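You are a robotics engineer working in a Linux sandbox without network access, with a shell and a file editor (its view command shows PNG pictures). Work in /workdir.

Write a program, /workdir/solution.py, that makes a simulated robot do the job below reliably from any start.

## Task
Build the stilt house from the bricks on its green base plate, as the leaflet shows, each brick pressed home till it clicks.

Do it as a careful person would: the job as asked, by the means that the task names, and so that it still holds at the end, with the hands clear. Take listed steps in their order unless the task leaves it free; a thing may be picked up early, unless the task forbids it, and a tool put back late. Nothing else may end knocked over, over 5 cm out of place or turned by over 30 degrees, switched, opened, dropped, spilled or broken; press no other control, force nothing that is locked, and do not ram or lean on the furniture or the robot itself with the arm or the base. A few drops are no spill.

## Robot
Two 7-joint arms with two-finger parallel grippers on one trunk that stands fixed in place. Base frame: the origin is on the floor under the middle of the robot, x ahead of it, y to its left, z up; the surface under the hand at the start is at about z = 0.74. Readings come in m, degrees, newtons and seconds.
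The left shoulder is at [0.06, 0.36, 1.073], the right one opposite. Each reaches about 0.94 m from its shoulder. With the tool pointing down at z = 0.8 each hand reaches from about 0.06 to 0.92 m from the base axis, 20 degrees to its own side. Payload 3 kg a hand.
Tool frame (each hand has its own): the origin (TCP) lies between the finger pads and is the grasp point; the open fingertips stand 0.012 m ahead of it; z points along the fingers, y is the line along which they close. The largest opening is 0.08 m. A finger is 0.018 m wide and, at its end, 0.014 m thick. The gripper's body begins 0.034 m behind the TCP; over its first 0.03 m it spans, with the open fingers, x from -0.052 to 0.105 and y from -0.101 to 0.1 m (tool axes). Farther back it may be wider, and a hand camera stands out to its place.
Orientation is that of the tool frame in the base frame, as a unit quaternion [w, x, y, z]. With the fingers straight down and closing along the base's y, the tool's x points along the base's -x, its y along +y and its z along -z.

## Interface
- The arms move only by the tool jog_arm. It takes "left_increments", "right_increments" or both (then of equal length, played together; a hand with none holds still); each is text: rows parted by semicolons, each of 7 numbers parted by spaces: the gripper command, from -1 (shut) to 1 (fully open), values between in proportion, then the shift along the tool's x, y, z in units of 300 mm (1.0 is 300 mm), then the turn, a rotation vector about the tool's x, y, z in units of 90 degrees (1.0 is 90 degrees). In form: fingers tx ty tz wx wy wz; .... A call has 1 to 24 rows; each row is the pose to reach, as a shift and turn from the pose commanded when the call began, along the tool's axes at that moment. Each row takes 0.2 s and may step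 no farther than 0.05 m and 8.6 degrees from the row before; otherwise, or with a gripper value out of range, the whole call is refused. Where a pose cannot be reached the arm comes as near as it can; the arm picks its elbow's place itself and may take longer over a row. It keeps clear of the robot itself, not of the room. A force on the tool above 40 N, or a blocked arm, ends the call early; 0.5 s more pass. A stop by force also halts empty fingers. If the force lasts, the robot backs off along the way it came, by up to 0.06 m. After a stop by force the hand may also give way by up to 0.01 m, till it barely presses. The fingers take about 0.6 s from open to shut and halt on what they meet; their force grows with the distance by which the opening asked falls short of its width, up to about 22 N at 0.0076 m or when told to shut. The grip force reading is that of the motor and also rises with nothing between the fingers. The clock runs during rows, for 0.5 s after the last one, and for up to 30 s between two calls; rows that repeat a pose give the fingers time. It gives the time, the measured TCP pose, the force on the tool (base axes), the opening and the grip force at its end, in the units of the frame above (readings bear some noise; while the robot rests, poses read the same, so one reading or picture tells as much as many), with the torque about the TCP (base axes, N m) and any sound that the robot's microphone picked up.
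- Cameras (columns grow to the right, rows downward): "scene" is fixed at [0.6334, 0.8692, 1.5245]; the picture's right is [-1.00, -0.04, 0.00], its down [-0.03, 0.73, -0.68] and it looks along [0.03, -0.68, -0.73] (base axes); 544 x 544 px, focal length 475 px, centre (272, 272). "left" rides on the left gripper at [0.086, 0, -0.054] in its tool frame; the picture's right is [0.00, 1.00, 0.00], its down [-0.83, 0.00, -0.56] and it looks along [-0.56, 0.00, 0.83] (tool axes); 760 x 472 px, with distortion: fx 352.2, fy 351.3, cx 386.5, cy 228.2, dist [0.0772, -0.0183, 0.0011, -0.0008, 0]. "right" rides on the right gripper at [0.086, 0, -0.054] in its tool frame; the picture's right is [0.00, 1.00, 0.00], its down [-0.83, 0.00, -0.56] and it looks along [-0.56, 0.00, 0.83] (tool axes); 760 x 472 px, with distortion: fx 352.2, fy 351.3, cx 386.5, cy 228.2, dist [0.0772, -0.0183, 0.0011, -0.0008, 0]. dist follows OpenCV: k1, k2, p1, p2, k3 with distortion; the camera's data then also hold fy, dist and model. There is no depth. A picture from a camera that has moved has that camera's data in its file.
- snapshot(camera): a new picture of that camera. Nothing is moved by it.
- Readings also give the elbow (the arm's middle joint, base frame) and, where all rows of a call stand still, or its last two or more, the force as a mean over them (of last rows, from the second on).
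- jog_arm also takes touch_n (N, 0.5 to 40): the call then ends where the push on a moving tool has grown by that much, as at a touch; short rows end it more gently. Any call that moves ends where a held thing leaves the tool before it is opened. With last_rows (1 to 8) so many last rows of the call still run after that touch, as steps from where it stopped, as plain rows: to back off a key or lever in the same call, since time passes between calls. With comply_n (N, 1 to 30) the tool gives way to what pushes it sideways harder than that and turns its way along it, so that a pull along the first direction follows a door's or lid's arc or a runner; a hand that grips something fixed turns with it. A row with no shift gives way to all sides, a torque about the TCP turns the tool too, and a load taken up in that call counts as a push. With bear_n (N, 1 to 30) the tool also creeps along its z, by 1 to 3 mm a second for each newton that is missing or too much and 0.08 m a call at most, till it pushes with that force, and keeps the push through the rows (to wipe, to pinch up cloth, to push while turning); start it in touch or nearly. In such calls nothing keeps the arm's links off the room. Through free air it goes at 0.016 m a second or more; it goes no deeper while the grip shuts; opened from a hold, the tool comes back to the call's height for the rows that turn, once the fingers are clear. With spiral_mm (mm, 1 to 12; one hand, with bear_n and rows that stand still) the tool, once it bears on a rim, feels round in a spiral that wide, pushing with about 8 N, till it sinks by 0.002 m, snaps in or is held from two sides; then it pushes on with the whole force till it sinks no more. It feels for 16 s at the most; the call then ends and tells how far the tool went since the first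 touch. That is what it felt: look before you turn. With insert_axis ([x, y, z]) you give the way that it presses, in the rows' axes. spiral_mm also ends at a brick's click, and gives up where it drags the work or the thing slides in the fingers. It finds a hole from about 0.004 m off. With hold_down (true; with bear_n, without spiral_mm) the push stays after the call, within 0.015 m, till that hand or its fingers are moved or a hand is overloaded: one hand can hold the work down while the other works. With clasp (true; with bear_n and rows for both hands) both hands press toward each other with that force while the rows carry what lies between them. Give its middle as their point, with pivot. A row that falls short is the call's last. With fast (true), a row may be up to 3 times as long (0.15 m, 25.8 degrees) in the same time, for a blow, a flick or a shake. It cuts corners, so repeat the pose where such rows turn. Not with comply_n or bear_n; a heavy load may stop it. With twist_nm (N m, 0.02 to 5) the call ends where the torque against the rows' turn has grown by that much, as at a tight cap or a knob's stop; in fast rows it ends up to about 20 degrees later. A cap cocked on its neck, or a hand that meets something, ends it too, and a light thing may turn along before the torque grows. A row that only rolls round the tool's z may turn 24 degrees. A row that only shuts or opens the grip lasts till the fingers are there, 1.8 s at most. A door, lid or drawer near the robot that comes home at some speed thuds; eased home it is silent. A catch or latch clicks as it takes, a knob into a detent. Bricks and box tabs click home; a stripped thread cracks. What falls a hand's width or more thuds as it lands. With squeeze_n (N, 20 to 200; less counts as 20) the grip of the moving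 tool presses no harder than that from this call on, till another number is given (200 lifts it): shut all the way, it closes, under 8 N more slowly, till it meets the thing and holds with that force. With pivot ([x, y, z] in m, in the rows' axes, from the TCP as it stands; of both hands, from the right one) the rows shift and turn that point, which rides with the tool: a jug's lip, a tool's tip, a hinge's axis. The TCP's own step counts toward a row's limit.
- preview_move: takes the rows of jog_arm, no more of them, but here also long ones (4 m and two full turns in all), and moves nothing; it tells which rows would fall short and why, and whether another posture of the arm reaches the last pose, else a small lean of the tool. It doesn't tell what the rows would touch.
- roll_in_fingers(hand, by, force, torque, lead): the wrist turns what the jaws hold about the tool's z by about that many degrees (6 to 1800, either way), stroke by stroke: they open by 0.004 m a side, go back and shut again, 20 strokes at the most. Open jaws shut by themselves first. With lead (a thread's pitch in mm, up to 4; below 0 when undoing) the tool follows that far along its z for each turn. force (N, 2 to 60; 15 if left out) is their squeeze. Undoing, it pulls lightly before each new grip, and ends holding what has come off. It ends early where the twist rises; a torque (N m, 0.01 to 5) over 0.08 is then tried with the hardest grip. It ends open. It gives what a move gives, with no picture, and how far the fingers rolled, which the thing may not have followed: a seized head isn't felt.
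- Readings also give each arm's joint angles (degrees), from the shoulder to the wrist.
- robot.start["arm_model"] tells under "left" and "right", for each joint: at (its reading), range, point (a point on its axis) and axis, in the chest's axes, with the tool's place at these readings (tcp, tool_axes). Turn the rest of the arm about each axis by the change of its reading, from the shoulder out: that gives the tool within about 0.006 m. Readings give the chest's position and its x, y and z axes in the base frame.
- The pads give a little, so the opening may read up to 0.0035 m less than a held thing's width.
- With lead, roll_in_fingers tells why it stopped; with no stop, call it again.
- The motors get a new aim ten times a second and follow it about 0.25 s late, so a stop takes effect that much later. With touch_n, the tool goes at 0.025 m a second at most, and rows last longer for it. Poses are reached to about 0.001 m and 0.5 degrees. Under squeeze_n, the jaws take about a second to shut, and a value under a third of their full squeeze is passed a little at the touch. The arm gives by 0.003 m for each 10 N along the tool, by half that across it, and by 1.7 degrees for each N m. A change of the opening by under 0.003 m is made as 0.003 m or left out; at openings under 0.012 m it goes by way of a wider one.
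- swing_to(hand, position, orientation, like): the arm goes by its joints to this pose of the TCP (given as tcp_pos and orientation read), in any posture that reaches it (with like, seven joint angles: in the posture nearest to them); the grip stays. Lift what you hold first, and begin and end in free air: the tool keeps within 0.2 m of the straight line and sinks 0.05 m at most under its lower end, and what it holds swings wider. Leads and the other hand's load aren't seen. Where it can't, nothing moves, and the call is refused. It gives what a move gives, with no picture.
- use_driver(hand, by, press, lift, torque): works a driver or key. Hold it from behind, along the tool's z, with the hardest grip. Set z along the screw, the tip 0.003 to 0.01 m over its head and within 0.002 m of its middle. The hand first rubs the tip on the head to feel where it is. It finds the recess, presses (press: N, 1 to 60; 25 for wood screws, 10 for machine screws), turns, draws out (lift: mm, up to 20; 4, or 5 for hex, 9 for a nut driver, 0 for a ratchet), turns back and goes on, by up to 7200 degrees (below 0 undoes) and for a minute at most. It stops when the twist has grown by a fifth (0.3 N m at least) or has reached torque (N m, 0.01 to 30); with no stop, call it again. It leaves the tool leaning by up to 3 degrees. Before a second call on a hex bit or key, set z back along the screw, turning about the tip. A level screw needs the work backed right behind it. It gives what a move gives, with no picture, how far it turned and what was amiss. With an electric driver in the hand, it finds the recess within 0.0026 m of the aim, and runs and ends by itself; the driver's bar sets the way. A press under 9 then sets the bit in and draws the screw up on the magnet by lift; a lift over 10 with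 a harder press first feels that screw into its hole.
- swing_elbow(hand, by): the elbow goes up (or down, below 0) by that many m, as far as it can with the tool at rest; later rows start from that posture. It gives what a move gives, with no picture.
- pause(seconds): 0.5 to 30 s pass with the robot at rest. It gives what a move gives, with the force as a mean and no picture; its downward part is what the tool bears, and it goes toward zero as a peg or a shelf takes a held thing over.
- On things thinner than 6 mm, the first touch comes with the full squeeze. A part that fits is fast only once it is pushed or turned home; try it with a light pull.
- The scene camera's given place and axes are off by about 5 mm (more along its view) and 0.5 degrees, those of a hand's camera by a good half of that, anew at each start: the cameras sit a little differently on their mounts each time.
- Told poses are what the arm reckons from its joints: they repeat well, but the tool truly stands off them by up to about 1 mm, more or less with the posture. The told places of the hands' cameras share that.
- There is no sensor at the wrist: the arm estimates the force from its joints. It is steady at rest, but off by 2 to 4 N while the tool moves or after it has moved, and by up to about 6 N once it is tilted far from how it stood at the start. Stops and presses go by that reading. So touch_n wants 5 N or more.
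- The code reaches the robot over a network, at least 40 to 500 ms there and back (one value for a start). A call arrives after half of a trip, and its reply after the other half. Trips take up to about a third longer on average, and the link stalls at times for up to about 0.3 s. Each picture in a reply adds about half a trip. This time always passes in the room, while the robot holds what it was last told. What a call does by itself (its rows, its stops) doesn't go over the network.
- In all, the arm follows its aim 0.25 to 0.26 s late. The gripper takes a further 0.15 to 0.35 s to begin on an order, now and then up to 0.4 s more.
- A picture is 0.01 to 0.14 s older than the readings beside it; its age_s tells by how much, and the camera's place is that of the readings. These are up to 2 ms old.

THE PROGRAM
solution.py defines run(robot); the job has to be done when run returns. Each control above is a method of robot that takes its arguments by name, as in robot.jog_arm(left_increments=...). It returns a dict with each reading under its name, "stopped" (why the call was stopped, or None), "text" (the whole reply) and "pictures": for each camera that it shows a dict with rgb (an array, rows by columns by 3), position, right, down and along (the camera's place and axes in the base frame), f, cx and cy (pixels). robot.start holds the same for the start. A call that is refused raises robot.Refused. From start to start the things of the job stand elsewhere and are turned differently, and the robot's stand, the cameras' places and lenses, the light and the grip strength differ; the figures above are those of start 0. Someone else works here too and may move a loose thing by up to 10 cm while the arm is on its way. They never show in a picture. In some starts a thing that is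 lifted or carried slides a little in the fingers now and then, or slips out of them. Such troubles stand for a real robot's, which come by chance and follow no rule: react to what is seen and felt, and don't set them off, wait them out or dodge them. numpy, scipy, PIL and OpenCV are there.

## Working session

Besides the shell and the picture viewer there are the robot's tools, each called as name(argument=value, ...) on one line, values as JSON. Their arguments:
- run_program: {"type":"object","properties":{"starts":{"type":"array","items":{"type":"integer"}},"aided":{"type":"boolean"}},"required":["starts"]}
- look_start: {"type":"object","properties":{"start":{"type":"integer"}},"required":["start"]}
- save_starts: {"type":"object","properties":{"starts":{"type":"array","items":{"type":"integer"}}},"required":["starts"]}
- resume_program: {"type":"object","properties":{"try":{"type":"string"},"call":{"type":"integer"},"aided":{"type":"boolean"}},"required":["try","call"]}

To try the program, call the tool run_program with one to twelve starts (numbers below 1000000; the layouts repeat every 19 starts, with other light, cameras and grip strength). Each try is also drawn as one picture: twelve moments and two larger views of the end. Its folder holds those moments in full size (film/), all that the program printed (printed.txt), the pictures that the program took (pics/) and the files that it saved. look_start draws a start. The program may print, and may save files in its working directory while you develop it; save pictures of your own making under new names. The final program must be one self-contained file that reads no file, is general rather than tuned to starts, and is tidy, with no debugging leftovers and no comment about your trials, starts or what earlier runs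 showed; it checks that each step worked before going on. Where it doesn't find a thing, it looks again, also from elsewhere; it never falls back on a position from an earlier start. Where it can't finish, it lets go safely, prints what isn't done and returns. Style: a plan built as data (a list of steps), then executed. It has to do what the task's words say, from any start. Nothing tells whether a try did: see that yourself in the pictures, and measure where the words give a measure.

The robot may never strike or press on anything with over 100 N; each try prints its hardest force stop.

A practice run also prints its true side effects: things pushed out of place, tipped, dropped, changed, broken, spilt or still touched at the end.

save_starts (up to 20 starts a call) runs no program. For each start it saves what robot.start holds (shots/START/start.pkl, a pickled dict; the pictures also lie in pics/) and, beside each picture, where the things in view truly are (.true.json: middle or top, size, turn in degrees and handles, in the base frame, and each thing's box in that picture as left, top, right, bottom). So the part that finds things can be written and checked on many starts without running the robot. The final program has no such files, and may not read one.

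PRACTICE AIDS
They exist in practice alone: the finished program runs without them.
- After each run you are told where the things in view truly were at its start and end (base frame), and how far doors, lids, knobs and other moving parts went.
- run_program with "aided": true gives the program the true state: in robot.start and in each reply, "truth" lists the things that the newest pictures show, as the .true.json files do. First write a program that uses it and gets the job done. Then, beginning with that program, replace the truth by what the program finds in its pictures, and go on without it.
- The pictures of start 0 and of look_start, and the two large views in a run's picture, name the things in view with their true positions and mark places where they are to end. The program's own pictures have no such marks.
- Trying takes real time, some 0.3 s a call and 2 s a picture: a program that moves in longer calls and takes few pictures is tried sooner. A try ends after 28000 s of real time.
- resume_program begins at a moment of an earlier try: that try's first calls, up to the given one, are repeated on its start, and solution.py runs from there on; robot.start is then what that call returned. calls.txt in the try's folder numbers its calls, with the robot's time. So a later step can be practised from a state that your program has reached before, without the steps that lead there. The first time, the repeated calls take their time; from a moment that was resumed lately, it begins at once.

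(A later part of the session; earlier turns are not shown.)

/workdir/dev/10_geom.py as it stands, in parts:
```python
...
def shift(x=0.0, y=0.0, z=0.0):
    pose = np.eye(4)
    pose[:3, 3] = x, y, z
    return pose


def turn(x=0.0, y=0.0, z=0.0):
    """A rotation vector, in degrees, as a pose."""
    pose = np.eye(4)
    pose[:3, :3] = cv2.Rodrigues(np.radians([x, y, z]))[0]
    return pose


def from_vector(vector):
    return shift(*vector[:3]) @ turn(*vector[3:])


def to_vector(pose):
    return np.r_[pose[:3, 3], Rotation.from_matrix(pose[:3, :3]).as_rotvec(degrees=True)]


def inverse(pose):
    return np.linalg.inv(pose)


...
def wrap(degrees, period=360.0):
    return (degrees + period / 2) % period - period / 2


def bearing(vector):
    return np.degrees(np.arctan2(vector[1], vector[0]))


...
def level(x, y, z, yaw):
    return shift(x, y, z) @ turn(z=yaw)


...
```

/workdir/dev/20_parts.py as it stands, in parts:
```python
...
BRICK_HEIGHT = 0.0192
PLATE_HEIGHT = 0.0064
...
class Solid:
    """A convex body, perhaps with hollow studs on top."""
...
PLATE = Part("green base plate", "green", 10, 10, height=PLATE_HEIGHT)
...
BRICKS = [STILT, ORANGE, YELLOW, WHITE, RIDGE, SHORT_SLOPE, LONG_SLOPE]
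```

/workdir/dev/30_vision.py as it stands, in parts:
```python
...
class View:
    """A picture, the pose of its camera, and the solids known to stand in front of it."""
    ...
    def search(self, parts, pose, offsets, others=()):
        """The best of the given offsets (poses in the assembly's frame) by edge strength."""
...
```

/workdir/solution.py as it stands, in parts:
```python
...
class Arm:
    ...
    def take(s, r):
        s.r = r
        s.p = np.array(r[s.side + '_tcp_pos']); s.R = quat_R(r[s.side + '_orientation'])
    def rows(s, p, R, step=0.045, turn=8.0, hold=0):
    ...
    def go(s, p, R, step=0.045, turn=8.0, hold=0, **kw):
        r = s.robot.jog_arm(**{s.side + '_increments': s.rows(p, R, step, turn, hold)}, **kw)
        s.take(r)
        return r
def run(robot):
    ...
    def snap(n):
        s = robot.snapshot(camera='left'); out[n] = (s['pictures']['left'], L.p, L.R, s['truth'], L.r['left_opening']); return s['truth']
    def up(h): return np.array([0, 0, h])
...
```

View /workdir/tmp/m.png

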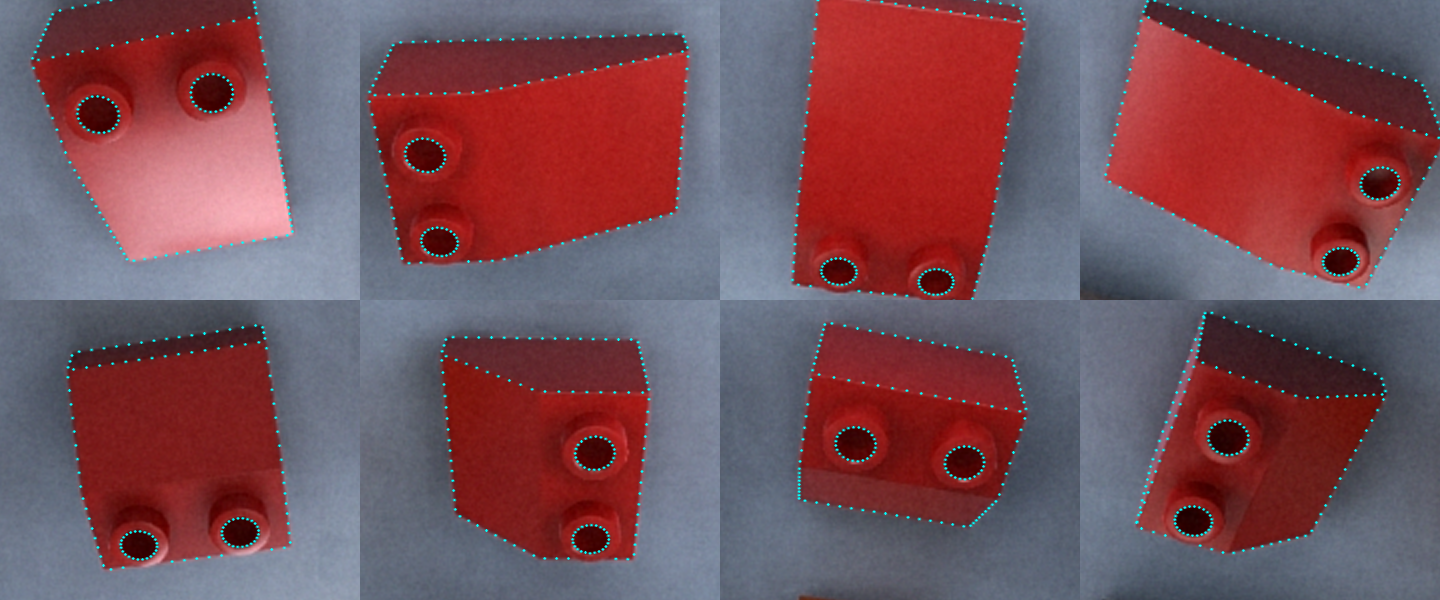

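```bash
cd /workdir && sed -i 's/^PLAY = .*/PLAY = 0.0003/; s/^LIP_HEIGHT = .*/LIP_HEIGHT = 0.0069/; s/^HOLE_RADIUS = .*/HOLE_RADIUS = 0.00285/' dev/20_parts.py && cat > dev/50_arm.py <<'E'
# ---------------------------------------------------------------- the arms

DOWN = turn(y=180)
FULL_OPENING = 0.08
FINGERTIP = 0.012


def finger_solids(opening):
    """The fingers as they stand in the hand camera's way, in the tool's frame."""
    solids = []
    for side in (1, -1):
        def out(*ys):
            return side * (opening / 2 + np.array(ys))
        solids.append(Solid(box((-0.0102, 0.0102), out(-0.0005, 0.017), (-0.011, 0.013))))
        solids.append(Solid(np.r_[box((-0.011, 0.011), out(0.008, 0.018), [-0.003]),
                                  box((-0.014, 0.014), out(0.015, 0.038), [-0.04])]))
    return solids


class Arm:
    def __init__(self, robot, side):
        self.robot, self.side = robot, side
        self.outward = 1 if side == "left" else -1
        joints = robot.start["arm_model"][side]
        self.shoulder = np.add(robot.start["chest position"], joints["point"][0])
        self.correction = np.eye(4)
        self.asked_opening = FULL_OPENING
        self.read(robot.start)

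    def read(self, reply):
        w, x, y, z = reply[self.side + "_orientation"]
        self.pose = shift(*reply[self.side + "_tcp_pos"])
        self.pose[:3, :3] = Rotation.from_quat([x, y, z, w]).as_matrix()
        self.opening = reply[self.side + "_opening"]
        self.force = np.array(reply[self.side + "_force"])
        self.reply = reply

    def view(self, picture):
        fingers = [(solid, self.pose) for solid in finger_solids(self.opening)]
        return View(picture, self.correction, fingers)

    def look(self):
        self.read(self.robot.pause(seconds=0.5))
        return self.view(self.robot.snapshot(camera=self.side)["pictures"][self.side])

    def wrist(self, pose):
        """The hand's turn against the arm, in degrees from the middle of the wrist's range."""
        return wrap(bearing(pose[:2, 1]) - 90 - self.azimuth(pose) + 45 * self.outward)

    def azimuth(self, pose):
        return bearing(pose[:3, 3] - self.shoulder)

    def between(self, start, end, step):
        """Poses from start to end, turning the way round that the wrist allows."""
        swing = (self.wrist(end) + self.azimuth(end)) - (self.wrist(start) + self.azimuth(start))
        rest = to_vector(inverse(turn(z=swing) @ start) @ end)[3:]
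        way = end[:3, 3] - start[:3, 3]
        count = int(max(np.linalg.norm(way) / step, (abs(swing) + np.linalg.norm(rest)) / 7.5)) + 1
        poses = []
        for part in np.arange(1, count + 1) / count:
            poses.append(turn(z=swing * part) @ start @ turn(*rest * part))
            poses[-1][:3, 3] = start[:3, 3] + way * part
        return poses

    def jog(self, poses, **options):
        grip = 2 * self.asked_opening / FULL_OPENING - 1
        units = np.repeat([0.3, 90], 3)
        rows = [np.r_[grip, to_vector(inverse(self.pose) @ pose) / units] for pose in poses]
        text = "; ".join(" ".join(f"{value:.6f}" for value in row) for row in rows)
        self.read(self.robot.jog_arm(**{self.side + "_increments": text}, **options))
        return not self.reply["stopped"]

    def move(self, *waypoints, step=0.04, **options):
        """Goes through the waypoints; False if the robot stopped on the way."""
        poses = []
        for start, end in zip((self.pose,) + waypoints, waypoints):
            poses += self.between(start, end, step)
        calls = np.array_split(poses, (len(poses) + 22) // 23)
        return all(self.jog(call, **options) for call in calls)

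    def grip(self, opening):
        self.asked_opening = opening
        self.jog([self.pose] * 3)


E
cat > dev/build.sh <<'E'
#!/bin/bash
# usage: build.sh extra-files...
cd /workdir; cat dev/[1-8][0-9]_*.py "$@" > solution.py; python3 -m py_compile solution.py
E
chmod +x dev/build.sh
cat > dev/x_common.py <<'E'
import pickle, time
np.set_printoptions(precision=3, suppress=True, linewidth=200)
KIND={p.name:p for p in BRICKS+[PLATE]}
I4=np.eye(4)
def true_pose(t): return level(t['centre'][0],t['centre'][1],t['foot_top_z'][0],t['yaw'])
def mm(v): return np.r_[v[:3]*1000,v[3:]].round(2)
def extra(r):
    known = ('time_s','left_','right_','chest','left joints','right joints')
    return [l for l in r['text'].split('\n') if not l.startswith(known)]
GRID=[shift(x,y) for x in np.arange(-6,7)*.001 for y in np.arange(-6,7)*.001]
E
cat > dev/x_exp1.py <<'E'
def run(robot):
    T=robot.start['truth']; L=Arm(robot,'left'); L.correction=from_vector([.00235,-.00025,-.00029,-.43,.08,.24])
    P=true_pose(T[0]); house=[(PLATE,I4)]
    def err(goal): return mm(np.r_[L.pose[:3,3]-goal[:3,3], to_vector(L.pose@inverse(goal))[3:]])
    jobs=[(3,level(-.032,.032,PLATE_HEIGHT,0),90,[(2.5,0),(0,2),(-1.5,0),(0,-1.5),(1,0),(0,1),(-.7,0),(0,0)],0),
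          (2,level(.032,.032,PLATE_HEIGHT,0),90,[(0,0)],1),
          (12,level(0,.032,PLATE_HEIGHT+BRICK_HEIGHT,0),0,[(2,0),(0,2),(-1.5,0),(0,-1.5),(1,0),(0,1),(0,0)],0),
          (11,level(0,.032,PLATE_HEIGHT+2*BRICK_HEIGHT,0),0,[(0,0)],2),
          (13,level(.024,.032,PLATE_HEIGHT+3*BRICK_HEIGHT,0),0,[(0,0)],0)]
    for idx,slot,gy,offs,mode in jobs:
        k=KIND[T[idx]['name']]; B=true_pose(T[idx]); one=[(k,I4)]
        G=level(0,0,.018,gy)@DOWN
        L.asked_opening=.05
        L.move(shift(z=.08)@L.pose,shift(z=.12)@B@G,shift(z=.03)@B@G)
        v=L.look(); f=v.fit(one,B,[.005,.005,.0003,.1,.1,3],start=v.search(one,B,GRID)); print(k.name,mm(to_vector(inverse(B)@f.pose)),f.support); B=f.pose
        L.move(B@G); L.grip(0); H=inverse(L.pose)@B; print('grip',L.opening,mm(to_vector(G@H)))
        goal=P@slot@inverse(H)
        L.move(shift(z=.1)@L.pose,shift(z=.04)@goal,shift(z=.010)@goal)
        def measure(tag):
            nonlocal P,H
            v=L.look(); b=L.pose@H
            fb=v.fit(one,b,[.002,.002,.0003,1,1,2],start=v.search(one,b,GRID))
            fh=v.fit(house,P,[.005,.005,.001,.3,.3,3],[(k,fb.pose)],start=v.search(house,P,GRID,[(k,fb.pose)]))
            H=inverse(L.pose)@fb.pose
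            print(' ',tag,'inhand',mm(to_vector(G@H)),round(fb.support,2),'dP',mm(to_vector(inverse(P)@fh.pose)),round(fh.support,2),'REL',mm(to_vector(inverse(fh.pose@slot)@fb.pose)),'F',L.force)
            P=fh.pose
        for dx,dy in offs:
            measure('hover')
            goal=P@slot@shift(dx/1000,dy/1000)@inverse(H); over=shift(z=.0055)@goal
            L.move(over,step=.002)
            for i in range(6):
                if gap(L.pose,over)<.0003: break
                L.jog([L.pose@from_vector(.6*to_vector(inverse(L.pose)@over))]*2)
            e0=err(goal)
            L.move(shift(z=.001-e0[2]/1000)@L.pose,step=.001)
            print('off',dx,dy,i,e0,err(goal),extra(L.reply)); measure('down')
            if (dx,dy)!=(0,0): L.move(shift(z=.009)@L.pose)
        if mode==0:
            for i in range(9):
                L.jog([shift(z=-.0015)@L.pose]*3); print('  press',err(goal),L.force,L.reply['left_wrist_torque'],extra(L.reply))
                if L.force[2]>30: break
        elif mode==1:
            L.jog([L.pose]*10,bear_n=25); print('  bear',err(goal),L.force,extra(L.reply))
        else:
            L.jog([L.pose]*2,bear_n=30,spiral_mm=2); print('  spiral',err(goal),L.force,extra(L.reply),L.reply['time_s'])
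        measure('pressed')
        L.move(shift(z=L.force[2]*.0003)@L.pose); print('  relax',err(goal),L.force)
        L.grip(.042); L.move(shift(z=.04)@L.pose)
        print([t for t in robot.snapshot(camera='left')['truth'] if t['centre'][2]>.765])
E
dev/build.sh dev/x_common.py dev/x_exp1.py
```

```text
(no output)
```

run_program(starts=[0], aided=true)

```text
start 0: the program ran to its end; ended at 340 s after 245 calls; force stops 1, the hardest at 64 N; side effects: none; picture: runs/005_start0/film.png
truly, at the start (base frame, m): green base plate middle [0.747, 0.201, 0.756], turned -82.0 degrees; brown round brick middle [0.729, -0.148, 0.763], turned 95.0 degrees; brown round brick middle [0.715, 0.557, 0.763], turned -85.0 degrees; brown round brick middle [0.647, 0.543, 0.763], turned -84.0 degrees; brown round brick middle [0.785, -0.094, 0.763], turned -81.0 degrees; orange two-by-six brick middle [0.797, 0.403, 0.763], turned 99.0 degrees; orange two-by-six brick middle [0.717, -0.048, 0.763], turned -84.0 degrees; yellow two-by-six brick middle [0.78, 0.528, 0.763], turned -82.0 degrees; yellow two-by-six brick middle [0.659, -0.122, 0.763], turned 98.0 degrees; red two-by-two sloped brick middle [0.783, -0.028, 0.763], turned 93.0 degrees; red two-by-two sloped brick middle [0.704, 0.045, 0.763], turned -84.0 degrees; white two-by-six brick middle [0.722, 0.455, 0.763], turned -82.0 degrees; white two-by-six brick middle [0.594, 0.426, 0.763], turned -84.0 degrees; red two-by-three sloped brick middle [0.653, 0.474, 0.763], turned -82.0 degrees; red two-by-three sloped brick middle [0.665, 0.389, 0.763], turned 100.0 degrees; red two-by-three sloped brick middle [0.58, 0.528, 0.763], turned -80.0 degrees
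truly, at the end (base frame, m): green base plate middle [0.745, 0.212, 0.756], turned -79.0 degrees; brown round brick middle [0.729, -0.148, 0.763], turned 95.0 degrees; brown round brick middle [0.754, 0.337, 0.763], turned -86.0 degrees; brown round brick middle [0.628, 0.528, 0.763], turned -78.0 degrees; brown round brick middle [0.785, -0.094, 0.763], turned -81.0 degrees; orange two-by-six brick middle [0.797, 0.403, 0.763], turned 99.0 degrees; orange two-by-six brick middle [0.717, -0.048, 0.763], turned -84.0 degrees; yellow two-by-six brick middle [0.78, 0.528, 0.763], turned -82.0 degrees; yellow two-by-six brick middle [0.66, -0.122, 0.763], turned 98.0 degrees; red two-by-two sloped brick middle [0.783, -0.028, 0.763], turned 93.0 degrees; red two-by-two sloped brick middle [0.704, 0.045, 0.763], turned -84.0 degrees; white two-by-six brick middle [0.779, 0.202, 0.794], turned -79.0 degrees; white two-by-six brick middle [0.779, 0.202, 0.772], turned -79.0 degrees; red two-by-three sloped brick middle [0.784, 0.179, 0.817], turned -79.0 degrees; red two-by-three sloped brick middle [0.665, 0.389, 0.763], turned 100.0 degrees; red two-by-three sloped brick middle [0.58, 0.527, 0.763], turned -80.0 degrees
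9, 0.203, 0.772], 'size': [0.096, 0.032, 0.023], 'yaw': -79.0, 'tilt': 0, 'foot_top_z': [0.76, 0.784]}]
red two-by-three sloped brick [ 0.95  0.01 -0.01  0.05 -0.1   0.56] 0.9622641509433962
grip 0.031 [ 0.22 -0.2   0.69 -0.25  0.25 -0.2 ]
  hover inhand [-0.14 -0.06 -2.02 -0.07 -1.51 -0.02] 1.0 dP [-0.92 -0.64 -0.33  0.    0.02  0.53] 0.76 REL [ 1.61  0.45  6.72  0.02 -1.76 -0.42] F [1.3 0.  3.5]
off 0 0 2 [-0.18  0.12  5.14  0.14 -0.26  0.07] [-0.28  0.02  0.84  0.14 -0.26  0.07] ['stops so far: 1, the hardest at 64 N']
  down inhand [ 0.31 -0.25 -2.69 -0.01 -1.61  0.03] 1.0 dP [-0.11 -0.09 -0.12  0.   -0.   -0.  ] 0.76 REL [ 0.47 -0.16  0.47  0.35 -0.01  0.11] F [ 1.5 -1.2  1.5]
  press [-0.28  0.02 -0.56  0.14 -0.26  0.07] [ 0.5 -0.5  2.4] [0.02, 0.04, -0.05] ['stops so far: 1, the hardest at 64 N']
  press [-0.28 -0.08 -1.76  0.14 -0.26  0.07] [-0.3 -0.2  3.1] [-0.03, -0.08, -0.01] ['stops so far: 1, the hardest at 64 N']
  press [-0.18  0.02 -3.16  0.14 -0.26  0.07] [0.7 0.1 2.3] [-0.07, 0.09, -0.09] ['stops so far: 1, the hardest at 64 N']
  press [-0.18  0.02 -4.66  0.14 -0.26  0.07] [0.5 0.1 1.8] [0.04, 0.0, -0.12] ['stops so far: 1, the hardest at 64 N']
  press [-0.18 -0.18 -6.76  0.14 -0.26  0.07] [ 0.  -1.3  3.3] [0.14, -0.04, 0.03] ['stops so far: 1, the hardest at 64 N']
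  press [-0.08 -0.18 -7.76  0.14 -0.26  0.07] [ 0.1 -0.5  3.3] [0.05, 0.04, -0.3] ['stops so far: 1, the hardest at 64 N']
  press [-0.08 -0.08 -8.76  0.14 -0.26  0.07] [0.9 0.8 4.2] [-0.13, 0.09, -0.08] ['stops so far: 1, the hardest at 64 N']
  press [-0.08 -0.08 -8.86  0.14 -0.26  0.07] [-0.2  1.1  6.5] [-0.13, 0.11, -0.09] ['stops so far: 1, the hardest at 64 N']
  press [ 0.02 -0.08 -8.96  0.14 -0.26  0.07] [-0.9  1.3  8.1] [-0.13, 0.13, -0.06] ['stops so far: 1, the hardest at 64 N']
  pressed inhand [ 0.69  0.07 -2.67  0.   -1.62 -0.02] 1.0 dP [ 0.9   0.41  0.1   0.01 -0.01  0.15] 0.78 REL [ 0.15 -0.14 -9.63  0.35 -0.   -0.09] F [-0.8  1.3  8.1]
  relax [ 0.02 -0.08 -8.96  0.14 -0.26  0.07] [0.5 0.9 5.1]
[{'name': 'white two-by-six brick', 'centre': [0.779, 0.202, 0.794], 'size': [0.096, 0.032, 0.023], 'yaw': -79.0, 'tilt': 0, 'foot_top_z': [0.782, 0.806]}, {'name': 'white two-by-six brick', 'centre': [0.779, 0.202, 0.772], 'size': [0.096, 0.032, 0.023], 'yaw': -79.0, 'tilt': 0, 'foot_top_z': [0.76, 0.784]}, {'name': 'red two-by-three sloped brick', 'centre': [0.784, 0.179, 0.817], 'size': [0.048, 0.032, 0.023], 'yaw': -79.0, 'tilt': 0, 'foot_top_z': [0.805, 0.829]}]
```

```bash
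cd /workdir && cat runs/005*/printed.txt | tr -s ' ' | cut -c1-260
```

```text
brown round brick [ 4.95 -5.66 -0.06 -0. 0. -0.91] 0.22784810126582278
grip 0.0 [ 2.1 -3.61 -17.79 0.35 0.1 -0.3 ]
 hover inhand [ 7.88 0.88 -17.62 -0.45 0.59 0.35] 0.44 dP [ 1.51 -0.27 0.2 0.07 -0.2 0.15] 1.0 REL [ 4.36 5.36 9.85 -0.77 0.57 0.57] F [1. 0.7 1.2]
off 2.5 0 5 [ 0. -0.15 5.16 0.07 -0.11 0.22] [ 0.4 -0.15 1.16 -0.05 -0.11 0.22] ['stops so far: 1, the hardest at 64 N']
 down inhand [ 8.17 3.98 -17.62 -0.69 0.35 -1.56] 0.52 dP [-0.04 -0. 0.09 -0. 0.04 -0.02] 1.0 REL [ 2.98 3.48 1.18 -0.12 -0.22 -1.68] F [ 1.2 -0.1 2.6]
 hover inhand [ 9.12 9.08 -17.56 -1.06 0.42 -0.49] 0.32 dP [ 0.22 0.14 -0.09 -0.02 -0.03 0.01] 1.0 REL [ 3.72 8.15 10.02 -0.47 -0.12 -0.62] F [2. 0.7 0.7]
off 0 2 4 [-0.24 -0.05 5.7 0.07 0.01 0.3 ] [0.16 0.05 0.6 0.07 0.01 0.3 ] ['stops so far: 1, the hardest at 64 N']
 down inhand [ 3.41 14.27 -17.49 -1.49 0.35 -0.49] 0.45 dP [-0.13 0.19 -0.08 0.02 0.01 0. ] 1.0 REL [-5.77 7.14 0.87 -0.44 -0.02 0.3 ] F [ 0.5 -0.5 1.3]
 hover inhand [ 3.41 14.27 -17.49 -1.49 0.35 -0.49] 0.0 dP [ 0.03 -0.13 0.2 0.01 -0.01 -0.01] 1.0 REL [-5.87 7.39 9.38 -0.45 -0. 0.31] F [ 0.5 0.8 -1. ]
off -1.5 0 0 [ 0.15 0.25 6.19 0.1 -0.12 -0.26] [-0.15 -0.05 0.59 0.09 -0. -0.26] ['stops so far: 1, the hardest at 64 N']
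 down inhand [ 2.3 10.98 -17.48 -1.33 0.44 -0.47] 0.58 dP [-0.09 -0.11 -0.19 -0.02 0.02 0.01] 1.0 REL [-2.49 -3.45 0.71 0.19 0.15 -0.24] F [ 1.3 -0.6 2.7]
 hover inhand [ -3.25 13.56 -17.43 -1.62 0.36 -0.48] 0.5 dP [-0.15 -0.1 0.27 0.01 -0.02 -0. ] 1.0 REL [-7.85 -0.68 9.63 -0.1 0.09 -0.26] F [0.4 1. 0.2]
off 0 -1.5 1 [-0.28 -0.07 5.42 0.07 0.11 0.31] [-0.18 0.03 0.72 0.07 0.11 0.31] ['stops so far: 1, the hardest at 64 N']
 down inhand [ -8.21 6.86 -17.26 -1.45 0.01 -0.07] 0.43 dP [ 0.08 -0.11 -0.36 0. 0.02 0. ] 1.0 REL [-5.04 -8.42 1.22 0.07 -0.28 0.72] F [2.4 0. 2.1]
 hover inhand [ -7.8 12.02 -17.28 -1.57 -0.21 -0.09] 0.34 dP [-0.02 0.34 0.32 0.01 -0.02 0. ] 1.0 REL [-4.52 -3.39 10.12 -0.07 -0.5 0.7 ] F [2.7 0.8 0.8]
off 1 0 4 [ 0.25 0.07 5.68 -0.02 -0.08 -0.34] [ 0.25 -0.23 1.18 -0.02 -0.08 -0.34] ['stops so far: 1, the hardest at 64 N']
 down inhand [ -1.52 13.66 -17.28 -1.56 -0.14 -0.09] 0.5 dP [ 0.05 -0.19 -0.19 -0.03 0.02 -0.02] 1.0 REL [ 7.66 2.19 1.62 0.11 -0.09 -0.31] F [0.5 0.5 2.4]
 hover inhand [ -1.52 13.66 -17.28 -1.56 -0.14 -0.09] 0.0 dP [-0.2 0.1 -0.05 0.02 -0.01 0.02] 1.0 REL [ 7.66 1.84 10.46 0.09 -0.08 -0.33] F [ 2.3 0.6 -0.6]
off 0 1 0 [ 0.01 -0.12 5.76 -0.07 -0.11 0.13] [ 0.21 0.08 1.26 -0.07 -0.11 0.13] ['stops so far: 1, the hardest at 64 N']
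 down inhand [ -5.33 8.75 -17.27 -1.36 0.46 -0.12] 0.34 dP [ 0.34 -0.1 0.35 -0.02 0.01 -0.01] 1.0 REL [-4.23 -3.54 0.92 0.32 0.63 0.12] F [ 0.3 -1.4 2.3]
 hover inhand [ -6.05 13.05 -17.31 -1.6 0.7 -0.18] 0.45 dP [-0.14 0.15 -0.15 0.01 0. -0.01] 1.0 REL [-4.78 0.2 9.35 0.07 0.87 0.08] F [1. 1. 0.5]
off -0.7 0 1 [ 0.25 -0.06 5.74 -0.28 -0.03 0.06] [ 0.25 -0.06 0.74 -0.15 -0.13 0.06] ['stops so far: 1, the hardest at 64 N']
 down inhand [ -6.05 13.05 -17.31 -1.6 0.7 -0.18] 0.0 dP [ 0.28 -0.34 -0.19 -0. -0. 0.01] 1.0 REL [-0.79 0.64 1.04 0.11 -0.17 0.05] F [ 1.6 -0.2 2.2]
 hover inhand [ -1.3 13.17 -17.38 -1.55 0.8 -0.17] 0.43 dP [-0.14 0.2 0.17 0.02 -0. 0. ] 1.0 REL [ 4.1 0.53 9.74 0.02 -0.18 0.06] F [ 0.2 -0.4 0.3]
off 0 0 1 [-0.13 -0.06 5.85 -0.07 0.07 0.06] [ 0.17 -0.26 0.65 -0.07 0.07 0.06] ['stops so far: 1, the hardest at 64 N']
 down inhand [ -6.01 9.5 -17.29 -1.38 0.65 -0.24] 0.32 dP [-0.13 -0.12 -0. -0.02 0.01 0.02] 1.0 REL [-4.26 -3.48 0.46 0.11 -0.22 -0.03] F [1.7 1.3 2.2]
 press [ 0.07 0.04 -0.55 -0.07 0.07 0.06] [1.1 0.3 1.6] [-0.07, 0.11, -0.01] ['stops so far: 1, the hardest at 64 N']
 press [ 0.27 -0.26 -1.75 -0.07 0.07 0.06] [-0.2 0.9 3. ] [-0.23, -0.17, 0.07] ['stops so far: 1, the hardest at 64 N']
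 press [ 0.37 -0.16 -3.65 -0.07 0.07 0.06] [-1.1 0.2 2.3] [0.05, -0.18, -0.08] ['stops so far: 1, the hardest at 64 N']
 press [ 0.07 -0.06 -4.55 -0.07 0.07 0.06] [-0.6 1.2 1.4] [-0.09, -0.17, 0.24] ['stops so far: 1, the hardest at 64 N']
 press [ 0.27 -0.16 -6.75 -0.07 0.07 0.06] [ 0.3 -0.4 1.8] [0.24, -0.03, -0.08] ['stops so far: 1, the hardest at 64 N']
 press [ 0.17 0.14 -7.55 -0.07 0.07 0.06] [ 1. -0.4 0.9] [0.15, 0.11, -0.07] ['stops so far: 1, the hardest at 64 N']
 press [ 0.27 0.14 -9.45 -0.07 0.07 0.06] [ 1. -0.3 1.7] [0.15, 0.12, -0.18] ['stops so far: 1, the hardest at 64 N']
 press [ 0.27 0.04 -11.05 -0.07 0.07 0.06] [1.1 0.5 1.8] [0.14, 0.24, -0.12] ['stops so far: 1, the hardest at 64 N']
 press [ 0.37 -0.06 -12.35 -0.07 0.07 0.06] [1. 0.5 3. ] [-0.13, 0.25, 0.07] ['stops so far: 1, the hardest at 64 N']
 pressed inhand [ -1.43 14.73 -17.36 -1.6 0.81 -0.24] 0.45 dP [-0.17 0.29 0.28 -0. -0. -0.03] 1.0 REL [ 0.25 1.68 -12.49 -0.12 -0.05 -0. ] F [1. 0.6 3.1]
 relax [ 0.37 -0.06 -12.35 -0.07 0.07 0.06] [1.1 0.6 3.1]
[]
brown round brick [ 0.73 0.38 -0.3 0.02 -0.01 0.07] 0.8875
grip 0.0307 [ 0.04 0.01 -0. -0.1 -0.12 0.14]
 hover inhand [-1.2 -5.51 -0.11 0.3 0.2 -0.04] 0.33 dP [ 0.39 -0.1 -0.24 -0.01 -0.02 0.01] 1.0 REL [-93.85 -8.43 53.64 0.23 -0.07 -0.84] F [0.6 0.8 1.3]
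off 0 0 3 [-0.18 0.21 5.25 0.06 0. -0.15] [-0.18 0.31 1.45 0.06 0. -0.15] ['stops so far: 1, the hardest at 64 N']
 down inhand [-7.46 -9.26 -0.26 0.41 0.43 1.54] 0.35 dP [-0.43 -0.25 -0.19 0. 0.05 0.02] 0.99 REL [-6.2 -3.62 1.61 0.11 0.25 1.4 ] F [0.9 0.3 2.3]
 bear [ 2.32 -0.49 -1.95 0.24 -0.79 -0.15] [-6.5 -0.6 26. ] ['stops so far: 1, the hardest at 64 N']
 pressed inhand [-7.58 -6.23 -0.04 -0.04 0.71 0.67] 0.41 dP [ 1.34 2.62 0.02 -0. -0.01 0.06] 0.99 REL [-6.49 -0.53 -1.79 0.48 0.59 0.48] F [-6.4 -0.5 26. ]
 relax [ 2.22 -0.39 -1.95 0.23 -0.68 -0.27] [ 1.1 -2.2 11.8]
[]
white two-by-six brick [ 0.02 0.85 0.62 0. -0.03 0.26] 1.0
grip 0.031 [0.37 0.86 0.22 0.17 0.12 0.1 ]
 hover inhand [ 0.26 0.1 0.14 0.2 0.06 -0. ] 0.95 dP [ 5.65 -0.49 -0.41 -0.51 1.18 0.4 ] 0.3 REL [-7.18 0.31 10.11 0.68 -0.82 -0.27] F [2. 0.9 0.8]
off 2 0 0 [ 0.29 0.08 5.57 -0.18 -0.18 -0.18] [ 0.29 -0.62 1.07 -0.18 -0.18 -0.18] ['stops so far: 1, the hardest at 64 N']
 down inhand [ 0.22 -0.27 0.28 0.25 0.02 -0.07] 0.95 dP [-0.43 0.28 0.14 -0.2 0.22 0.26] 0.33 REL [ 3.14 -0.53 1.11 0.4 -0.47 -0.51] F [ 0.2 -0.2 0.6]
 hover inhand [ 0.38 -0.14 0.51 0.26 -0. -0.05] 0.95 dP [-0.7 0.22 0.43 -0.06 0.01 0.48] 0.36 REL [ 4.09 0.11 10.25 0.47 -0.5 -0.97] F [ 0.2 -0.5 -0.4]
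off 0 2 5 [-0.29 -0.02 5.59 -0.07 0.06 -0. ] [-0.39 -0.12 0.59 -0.07 0.06 -0. ] ['stops so far: 1, the hardest at 64 N']
 down inhand [ 0.4 0.53 0.37 0.26 0.12 -0. ] 0.94 dP [-1.53 -0.16 -0.09 0.67 -1.37 1.98] 0.83 REL [ 3.33 2.62 0.16 -0.74 1.43 -1.94] F [ 0.6 -0.6 0.1]
 hover inhand [ 0.22 0.16 0.05 0.24 0.15 -0. ] 0.94 dP [-0.28 -0.25 -0.02 0.07 -0.04 0.09] 0.88 REL [ 3.37 2.47 9.23 -0.84 1.5 -2.03] F [ 0.3 0.6 -0.3]
off -1.5 0 1 [ 0.02 -0.08 4.75 0.13 -0.14 0.01] [ 0.22 -0.28 1.25 0.13 -0.14 0.01] ['stops so far: 1, the hardest at 64 N']
 down inhand [ 0.07 0.24 0.2 0.31 0.11 -0.02] 0.96 dP [-0.02 0.12 0.04 -0.03 0.01 -0.03] 0.82 REL [-1.36 0.16 1.47 0.26 0.05 0.03] F [ 1.9 -0.9 3.1]
 hover inhand [0.33 0.05 0.5 0.26 0.12 0.03] 0.94 dP [ 0.28 -0.07 0.22 0.01 -0.02 0.04] 0.83 REL [-1.42 0.07 10.74 0.21 0.09 0.03] F [-0.3 -0.8 -1.4]
off 0 -1.5 2 [-0.01 -0.02 5.44 -0.45 -0.16 0.03] [-0.11 -0.42 0.84 -0.45 -0.16 0.03] ['stops so far: 1, the hardest at 64 N']
 down inhand [-0.02 0.16 0.2 0.36 0.18 0.03] 0.96 dP [-0.36 0.02 -0.13 0.02 0.01 -0.03] 0.83 REL [ 0.5 -1.67 0.66 0.15 -0.43 0.06] F [1. 0.4 2.6]
 hover inhand [0.09 0.13 0.36 0.33 0.19 0.03] 0.94 dP [-0.02 0.04 0.07 0.01 -0.01 0.01] 0.84 REL [ 0.43 -1.78 9.36 0.11 -0.4 0.06] F [2.4 0.2 1. ]
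off 1 0 0 [-0.13 -0.27 6.05 0.2 -0.21 0.05] [-0.03 0.03 0.95 0.2 -0.21 0.05] ['stops so far: 1, the hardest at 64 N']
 down inhand [ 0.19 0.18 -0.08 0.3 0.13 0.03] 0.96 dP [ 0.1 -0.09 -0.28 -0.02 0.02 -0. ] 0.85 REL [1. 0.15 0.89 0.24 0.07 0.06] F [ 1.2 -0.4 2.2]
 hover inhand [ 0.33 -0. 0.2 0.23 0.13 0. ] 0.93 dP [ 0.03 -0.14 0.07 -0. -0. -0.01] 0.85 REL [1.01 0.05 9.6 0.17 0.07 0.05] F [-0.2 0.5 0.3]
off 0 1 0 [-0.2 -0.19 5.91 0.05 0.33 0.04] [ 0. -0.29 0.81 0.05 0.33 0.04] ['stops so far: 1, the hardest at 64 N']
 down inhand [0.25 0.08 0.32 0.3 0.13 0. ] 0.97 dP [ 0.11 0.07 0.24 0.01 -0.02 0. ] 0.82 REL [ 0.07 0.87 0.88 -0.25 0.13 0.04] F [1. 0.6 1.6]
 hover inhand [ 0.58 -0.3 0.31 0.25 0.15 0. ] 0.93 dP [ 0.14 -0.1 -0.06 0.01 -0.02 0.02] 0.84 REL [ 0.01 0.76 9.62 -0.32 0.18 0.02] F [ 2.1 -0.1 0.8]
off 0 0 1 [-0.06 -0.27 5.62 0.16 -0.13 0.02] [-0.16 0.13 1.32 0.16 -0.13 0.02] ['stops so far: 1, the hardest at 64 N']
 down inhand [ 0.54 -0.01 0.26 0.29 0.1 0.02] 0.94 dP [ 0.04 0.25 0.07 -0.01 0. -0. ] 0.83 REL [-0.28 -0.05 1.2 0.22 0.07 0.04] F [0.9 0.6 0.4]
 press [-0.26 0.13 -0.18 0.16 -0.13 0.02] [0.9 0.3 1. ] [-0.09, 0.07, 0.09] ['stops so far: 1, the hardest at 64 N']
 press [-0.26 -0.07 -1.78 0.16 -0.13 0.02] [ 0.4 -0.2 1. ] [-0.15, -0.03, 0.04] ['stops so far: 1, the hardest at 64 N']
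 press [-0.06 0.03 -3.58 0.16 -0.13 0.02] [1.4 0.1 2. ] [0.01, 0.25, -0.04] ['stops so far: 1, the hardest at 64 N']
 press [-0.26 0.13 -4.88 0.16 -0.13 0.02] [-0.3 1.5 1.6] [-0.05, 0.01, 0.02] ['stops so far: 1, the hardest at 64 N']
 press [ 0.04 0.03 -6.58 0.16 -0.13 0.02] [0.4 0.6 1.1] [0.03, 0.14, -0.08] ['stops so far: 1, the hardest at 64 N']
 press [-0.26 0.13 -7.78 0.16 -0.13 0.02] [1.1 0.1 1.5] [0.05, 0.16, -0.05] ['stops so far: 1, the hardest at 64 N']
 press [ 0.04 0.23 -9.58 0.16 -0.13 0.02] [-0.4 1.7 1.5] [-0.06, 0.03, 0.13] ['stops so far: 1, the hardest at 64 N']
 press [ -0.16 0.23 -10.88 0.16 -0.13 0.02] [-0.4 0.8 2.7] [-0.12, 0.0, 0.11] ['stops so far: 1, the hardest at 64 N']
 press [ 0.04 0.23 -12.68 0.16 -0.13 0.02] [ 0.1 -0.1 1.6] [-0.15, 0.12, 0.1] ['stops so far: 1, the hardest at 64 N']
 pressed inhand [ 0.35 -0.01 0.35 0.24 0.12 0.02] 1.0 dP [-0.16 0.02 0.03 -0.01 0.02 -0. ] 0.82 REL [ -0.4 0.14 -12.73 0.18 0.07 0.05] F [ 0.1 -0.2 1.7]
 relax [ -0.16 0.23 -11.88 0.16 -0.13 0.02] [1. 1.5 0.1]
[{'name': 'white two-by-six brick', 'centre': [0.781, 0.203, 0.773], 'size': [0.096, 0.032, 0.023], 'yaw': -79.0, 'tilt': 0, 'foot_top_z': [0.761, 0.784]}]
white two-by-six brick [ 0.96 0.46 0.59 0. -0.04 0.43] 0.9965635738831615
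grip 0.031 [ 0.51 -0.06 0.29 0.1 0.19 0.32]
 hover inhand [ 0.15 -0. 0.27 0.16 0.22 0.22] 0.94 dP [-0.2 -0.19 -0.13 -0.02 -0.01 -0.01] 0.84 REL [ 0.67 -0.31 9.02 0.28 0.16 0.1 ] F [2.8 0.7 0.9]
off 0 0 2 [ 0.05 0.24 5.52 -0.06 -0.02 -0.31] [ 0.25 0.24 1.12 -0.06 -0.02 -0.31] ['stops so far: 1, the hardest at 64 N']
 down inhand [ 0.2 -0.24 0.42 0.16 0.18 0.26] 0.93 dP [ 0.01 0.01 -0.01 0.02 0.01 -0.01] 0.8 REL [-0.13 0.06 1.28 -0.01 -0.11 -0.27] F [1.1 0.1 0.9]
 spiral [ -1.35 -1.16 -13.38 -0.35 -0.38 -0.64] [ 0.8 -1.8 9.7] ['the left tool went since the first touch: [-0.002, -0.0011, -0.001]', 'stops so far: 1, the hardest at 64 N'] 293.8
 pressed inhand [ 0.3 0.1 0.76 0.01 0.43 -0.08] 0.94 dP [ 0.85 -1.28 0.11 -0.02 -0.01 -0.82] 0.8 REL [ -0.2 -0.11 -12.98 0.16 -0.21 -0.11] F [ 0.9 -1.8 9.9]
 relax [ -1.55 -0.36 -13.18 -0.44 -0.31 -0.47] [ 2.5 -0.5 4.7]
[{'name': 'white two-by-six brick', 'centre': [0.779, 0.203, 0.794], 'size': [0.096, 0.032, 0.023], 'yaw': -79.0, 'tilt': 0, 'foot_top_z': [0.782, 0.806]}, {'name': 'white two-by-six brick', 'centre': [0.779, 0.203, 0.772], 'size': [0.096, 0.032, 0.023], 'yaw'
red two-by-three sloped brick [ 0.95 0.01 -0.01 0.05 -0.1 0.56] 0.9622641509433962
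grip 0.031 [ 0.22 -0.2 0.69 -0.25 0.25 -0.2 ]
 hover inhand [-0.14 -0.06 -2.02 -0.07 -1.51 -0.02] 1.0 dP [-0.92 -0.64 -0.33 0. 0.02 0.53] 0.76 REL [ 1.61 0.45 6.72 0.02 -1.76 -0.42] F [1.3 0. 3.5]
off 0 0 2 [-0.18 0.12 5.14 0.14 -0.26 0.07] [-0.28 0.02 0.84 0.14 -0.26 0.07] ['stops so far: 1, the hardest at 64 N']
 down inhand [ 0.31 -0.25 -2.69 -0.01 -1.61 0.03] 1.0 dP [-0.11 -0.09 -0.12 0. -0. -0. ] 0.76 REL [ 0.47 -0.16 0.47 0.35 -0.01 0.11] F [ 1.5 -1.2 1.5]
 press [-0.28 0.02 -0.56 0.14 -0.26 0.07] [ 0.5 -0.5 2.4] [0.02, 0.04, -0.05] ['stops so far: 1, the hardest at 64 N']
 press [-0.28 -0.08 -1.76 0.14 -0.26 0.07] [-0.3 -0.2 3.1] [-0.03, -0.08, -0.01] ['stops so far: 1, the hardest at 64 N']
 press [-0.18 0.02 -3.16 0.14 -0.26 0.07] [0.7 0.1 2.3] [-0.07, 0.09, -0.09] ['stops so far: 1, the hardest at 64 N']
 press [-0.18 0.02 -4.66 0.14 -0.26 0.07] [0.5 0.1 1.8] [0.04, 0.0, -0.12] ['stops so far: 1, the hardest at 64 N']
 press [-0.18 -0.18 -6.76 0.14 -0.26 0.07] [ 0. -1.3 3.3] [0.14, -0.04, 0.03] ['stops so far: 1, the hardest at 64 N']
 press [-0.08 -0.18 -7.76 0.14 -0.26 0.07] [ 0.1 -0.5 3.3] [0.05, 0.04, -0.3] ['stops so far: 1, the hardest at 64 N']
 press [-0.08 -0.08 -8.76 0.14 -0.26 0.07] [0.9 0.8 4.2] [-0.13, 0.09, -0.08] ['stops so far: 1, the hardest at 64 N']
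 press [-0.08 -0.08 -8.86 0.14 -0.26 0.07] [-0.2 1.1 6.5] [-0.13, 0.11, -0.09] ['stops so far: 1, the hardest at 64 N']
 press [ 0.02 -0.08 -8.96 0.14 -0.26 0.07] [-0.9 1.3 8.1] [-0.13, 0.13, -0.06] ['stops so far: 1, the hardest at 64 N']
 pressed inhand [ 0.69 0.07 -2.67 0. -1.62 -0.02] 1.0 dP [ 0.9 0.41 0.1 0.01 -0.01 0.15] 0.78 REL [ 0.15 -0.14 -9.63 0.35 -0. -0.09] F [-0.8 1.3 8.1]
 relax [ 0.02 -0.08 -8.96 0.14 -0.26 0.07] [0.5 0.9 5.1]
[{'name': 'white two-by-six brick', 'centre': [0.779, 0.202, 0.794], 'size': [0.096, 0.032, 0.023], 'yaw': -79.0, 'tilt': 0, 'foot_top_z': [0.782, 0.806]}, {'name': 'white two-by-six brick', 'centre': [0.779, 0.202, 0.772], 'size': [0.096, 0.032, 0.023], 'yaw'
```

```bash
cd /workdir && python3 - <<'E'
s=open('dev/x_exp1.py').read()
a=s.index("        k=KIND[T[idx]");b=s.index("        def measure")
s=s[:a]+'''        k=KIND[T[idx]['name']]; one=[(k,I4)]
        G=level(0,0,.018,gy)@DOWN
        for attempt in range(4):
            B=true_pose(robot.snapshot(camera='left')['truth'][idx])
            L.asked_opening=.05
            L.move(shift(z=.08)@L.pose,shift(z=.12)@B@G,shift(z=.03)@B@G)
            v=L.look(); f=v.fit(one,B,[.005,.005,.0003,.1,.1,3],start=v.search(one,B,GRID)); print(k.name,mm(to_vector(inverse(B)@f.pose)),f.support); B=f.pose
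            if f.support<.7: continue
            L.move(B@G); L.grip(0); H=inverse(L.pose)@B; print('grip',L.opening,mm(to_vector(G@H)))
            goal=P@slot@inverse(H)
            if L.move(shift(z=.1)@L.pose,shift(z=.04)@goal,shift(z=.010)@goal): break
            print(extra(L.reply),L.opening)
'''+s[b:]
open('dev/x_exp1.py','w').write(s)
E
dev/build.sh dev/x_common.py dev/x_exp1.py
```

```text
(no output)
```

run_program(starts=[0], aided=true)

```text
start 0: the program ran to its end; ended at 348 s after 263 calls; force stops 0; side effects: none; picture: runs/006_start0/film.png
truly, at the start (base frame, m): green base plate middle [0.747, 0.201, 0.756], turned -82.0 degrees; brown round brick middle [0.729, -0.148, 0.763], turned 95.0 degrees; brown round brick middle [0.715, 0.557, 0.763], turned -85.0 degrees; brown round brick middle [0.647, 0.543, 0.763], turned -84.0 degrees; brown round brick middle [0.785, -0.094, 0.763], turned -81.0 degrees; orange two-by-six brick middle [0.797, 0.403, 0.763], turned 99.0 degrees; orange two-by-six brick middle [0.717, -0.048, 0.763], turned -84.0 degrees; yellow two-by-six brick middle [0.78, 0.528, 0.763], turned -82.0 degrees; yellow two-by-six brick middle [0.659, -0.122, 0.763], turned 98.0 degrees; red two-by-two sloped brick middle [0.783, -0.028, 0.763], turned 93.0 degrees; red two-by-two sloped brick middle [0.704, 0.045, 0.763], turned -84.0 degrees; white two-by-six brick middle [0.722, 0.455, 0.763], turned -82.0 degrees; white two-by-six brick middle [0.594, 0.426, 0.763], turned -84.0 degrees; red two-by-three sloped brick middle [0.653, 0.474, 0.763], turned -82.0 degrees; red two-by-three sloped brick middle [0.665, 0.389, 0.763], turned 100.0 degrees; red two-by-three sloped brick middle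 [0.58, 0.528, 0.763], turned -80.0 degrees
truly, at the end (base frame, m): green base plate middle [0.753, 0.198, 0.756], turned -81.0 degrees; brown round brick middle [0.729, -0.148, 0.763], turned 95.0 degrees; brown round brick middle [0.789, 0.172, 0.769], turned -81.0 degrees; brown round brick middle [0.779, 0.235, 0.769], turned -81.0 degrees; brown round brick middle [0.785, -0.094, 0.763], turned -81.0 degrees; orange two-by-six brick middle [0.798, 0.403, 0.763], turned 99.0 degrees; orange two-by-six brick middle [0.717, -0.048, 0.763], turned -84.0 degrees; yellow two-by-six brick middle [0.78, 0.527, 0.763], turned -82.0 degrees; yellow two-by-six brick middle [0.66, -0.122, 0.763], turned 98.0 degrees; red two-by-two sloped brick middle [0.783, -0.028, 0.763], turned 93.0 degrees; red two-by-two sloped brick middle [0.705, 0.045, 0.763], turned -84.0 degrees; white two-by-six brick middle [0.784, 0.203, 0.809], turned -81.0 degrees; white two-by-six brick middle [0.784, 0.203, 0.788], turned -81.0 degrees; red two-by-three sloped brick middle [0.788, 0.178, 0.828], turned -81.0 degrees; red two-by-three sloped brick middle [0.666, 0.389, 0.763], turned 100.0 degrees; red two-by-three sloped brick middle [0.58, 0.527, 0.763], turned -80.0 degrees
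_z': [0.799, 0.822]}, {'name': 'white two-by-six brick', 'centre': [0.789, 0.204, 0.788], 'size': [0.096, 0.032, 0.023], 'yaw': -81.0, 'tilt': 0, 'foot_top_z': [0.776, 0.8]}]
red two-by-three sloped brick [ 1.11  0.39  0.1   0.02 -0.08  0.54] 1.0
grip 0.031 [-0.19  0.11 -0.2  -0.13  0.09  0.27]
  hover inhand [-0.28 -0.03  0.29 -0.32 -0.05  0.16] 0.99 dP [-0.44 -0.44 -0.04  0.02 -0.   -0.54] 0.78 REL [-0.23  1.69 10.43  0.1  -0.14  0.64] F [ 0.5 -0.4  2.2]
off 0 0 3 [-0.22 -0.05  6.33  0.13 -0.18  0.07] [-0.02 -0.05  6.13  0.21 -0.25  0.07] []
  down inhand [-0.4   0.04  0.25 -0.13 -0.04  0.26] 0.98 dP [-0.33  0.14 -0.11 -0.01 -0.    0.2 ] 0.78 REL [ 0.33 -0.09  6.2   0.48  0.18 -0.03] F [ 0.8  1.9 13. ]
  press [ 0.18 -0.15  5.83  0.21 -0.26  0.16] [-0.4  2.5 16.3] [0.04, 0.4, -0.02] []
  press [ 0.28 -0.05  5.73  0.3  -0.33  0.16] [-1.7  2.7 18.3] [0.08, 0.43, 0.01] []
  press [ 1.08 -0.35  4.73  0.3  -0.33  0.07] [-1.2  1.7 19.1] [0.15, 0.25, 0.04] []
  press [ 0.98 -0.55  3.53  0.24 -0.58  0.07] [ 1.4  0.1 20. ] [0.12, 0.29, 0.04] []
  press [ 1.08 -0.55  3.53  0.23 -0.42  0.07] [ 0.1 -0.6 22.1] [0.15, 0.32, -0.01] []
  press [ 1.08 -0.65  3.43  0.31 -0.49  0.07] [-1.5 -0.2 25.2] [0.26, 0.39, 0.05] []
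  press [ 0.98 -0.65  3.03  0.31 -0.49  0.07] [-2.6  0.9 25.7] [-0.01, 0.55, -0.09] []
  press [ 0.48 -1.05  1.43  0.39 -0.4   0.07] [-3.3  0.7 25.6] [-0.08, 0.49, -0.15] []
  press [ 0.88 -1.45  0.73  0.39 -0.4   0.07] [-5.4  1.  27.7] [-0.06, 0.49, -0.25] ['heard: click']
  pressed inhand [-0.99 -0.08  0.69 -0.75  1.89  0.34] 0.99 dP [ 0.06  0.72  0.05 -0.03  0.01  0.05] 0.76 REL [ 1.2  -0.08  1.12  0.07  2.24  0.02] F [-4.5  0.9 27.4]
  relax [ 0.98 -1.35  0.63  0.31 -0.49  0.07] [ 2.8 -0.1 14.5]
[{'name': 'brown round brick', 'centre': [0.789, 0.172, 0.769], 'size': [0.032, 0.032, 0.023], 'yaw': -81.0, 'tilt': 0, 'foot_top_z': [0.757, 0.781]}, {'name': 'brown round brick', 'centre': [0.779, 0.235, 0.769], 'size': [0.032, 0.032, 0.023], 'yaw': -81.0, 'tilt': 0, 'foot_top_z': [0.757, 0.781]}, {'name': 'white two-by-six brick', 'centre': [0.784, 0.203, 0.809], 'size': [0.096, 0.032, 0.023], 'yaw': -81.0, 'tilt': 3, 'foot_top_z': [0.796, 0.823]}, {'name': 'white two-by-six brick', 'centre': [0.784, 0.203, 0.788], 'size': [0.096, 0.032, 0.023], 'yaw': -81.0, 'tilt': 0, 'foot_top_z': [0.776, 0.8]}, {'name': 'red two-by-three sloped brick', 'centre': [0.788, 0.178, 0.828], 'size': [0.048, 0.032, 0.023], 'yaw': -81.0, 'tilt': 2, 'foot_top_z': [0.815, 0.84]}]
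```

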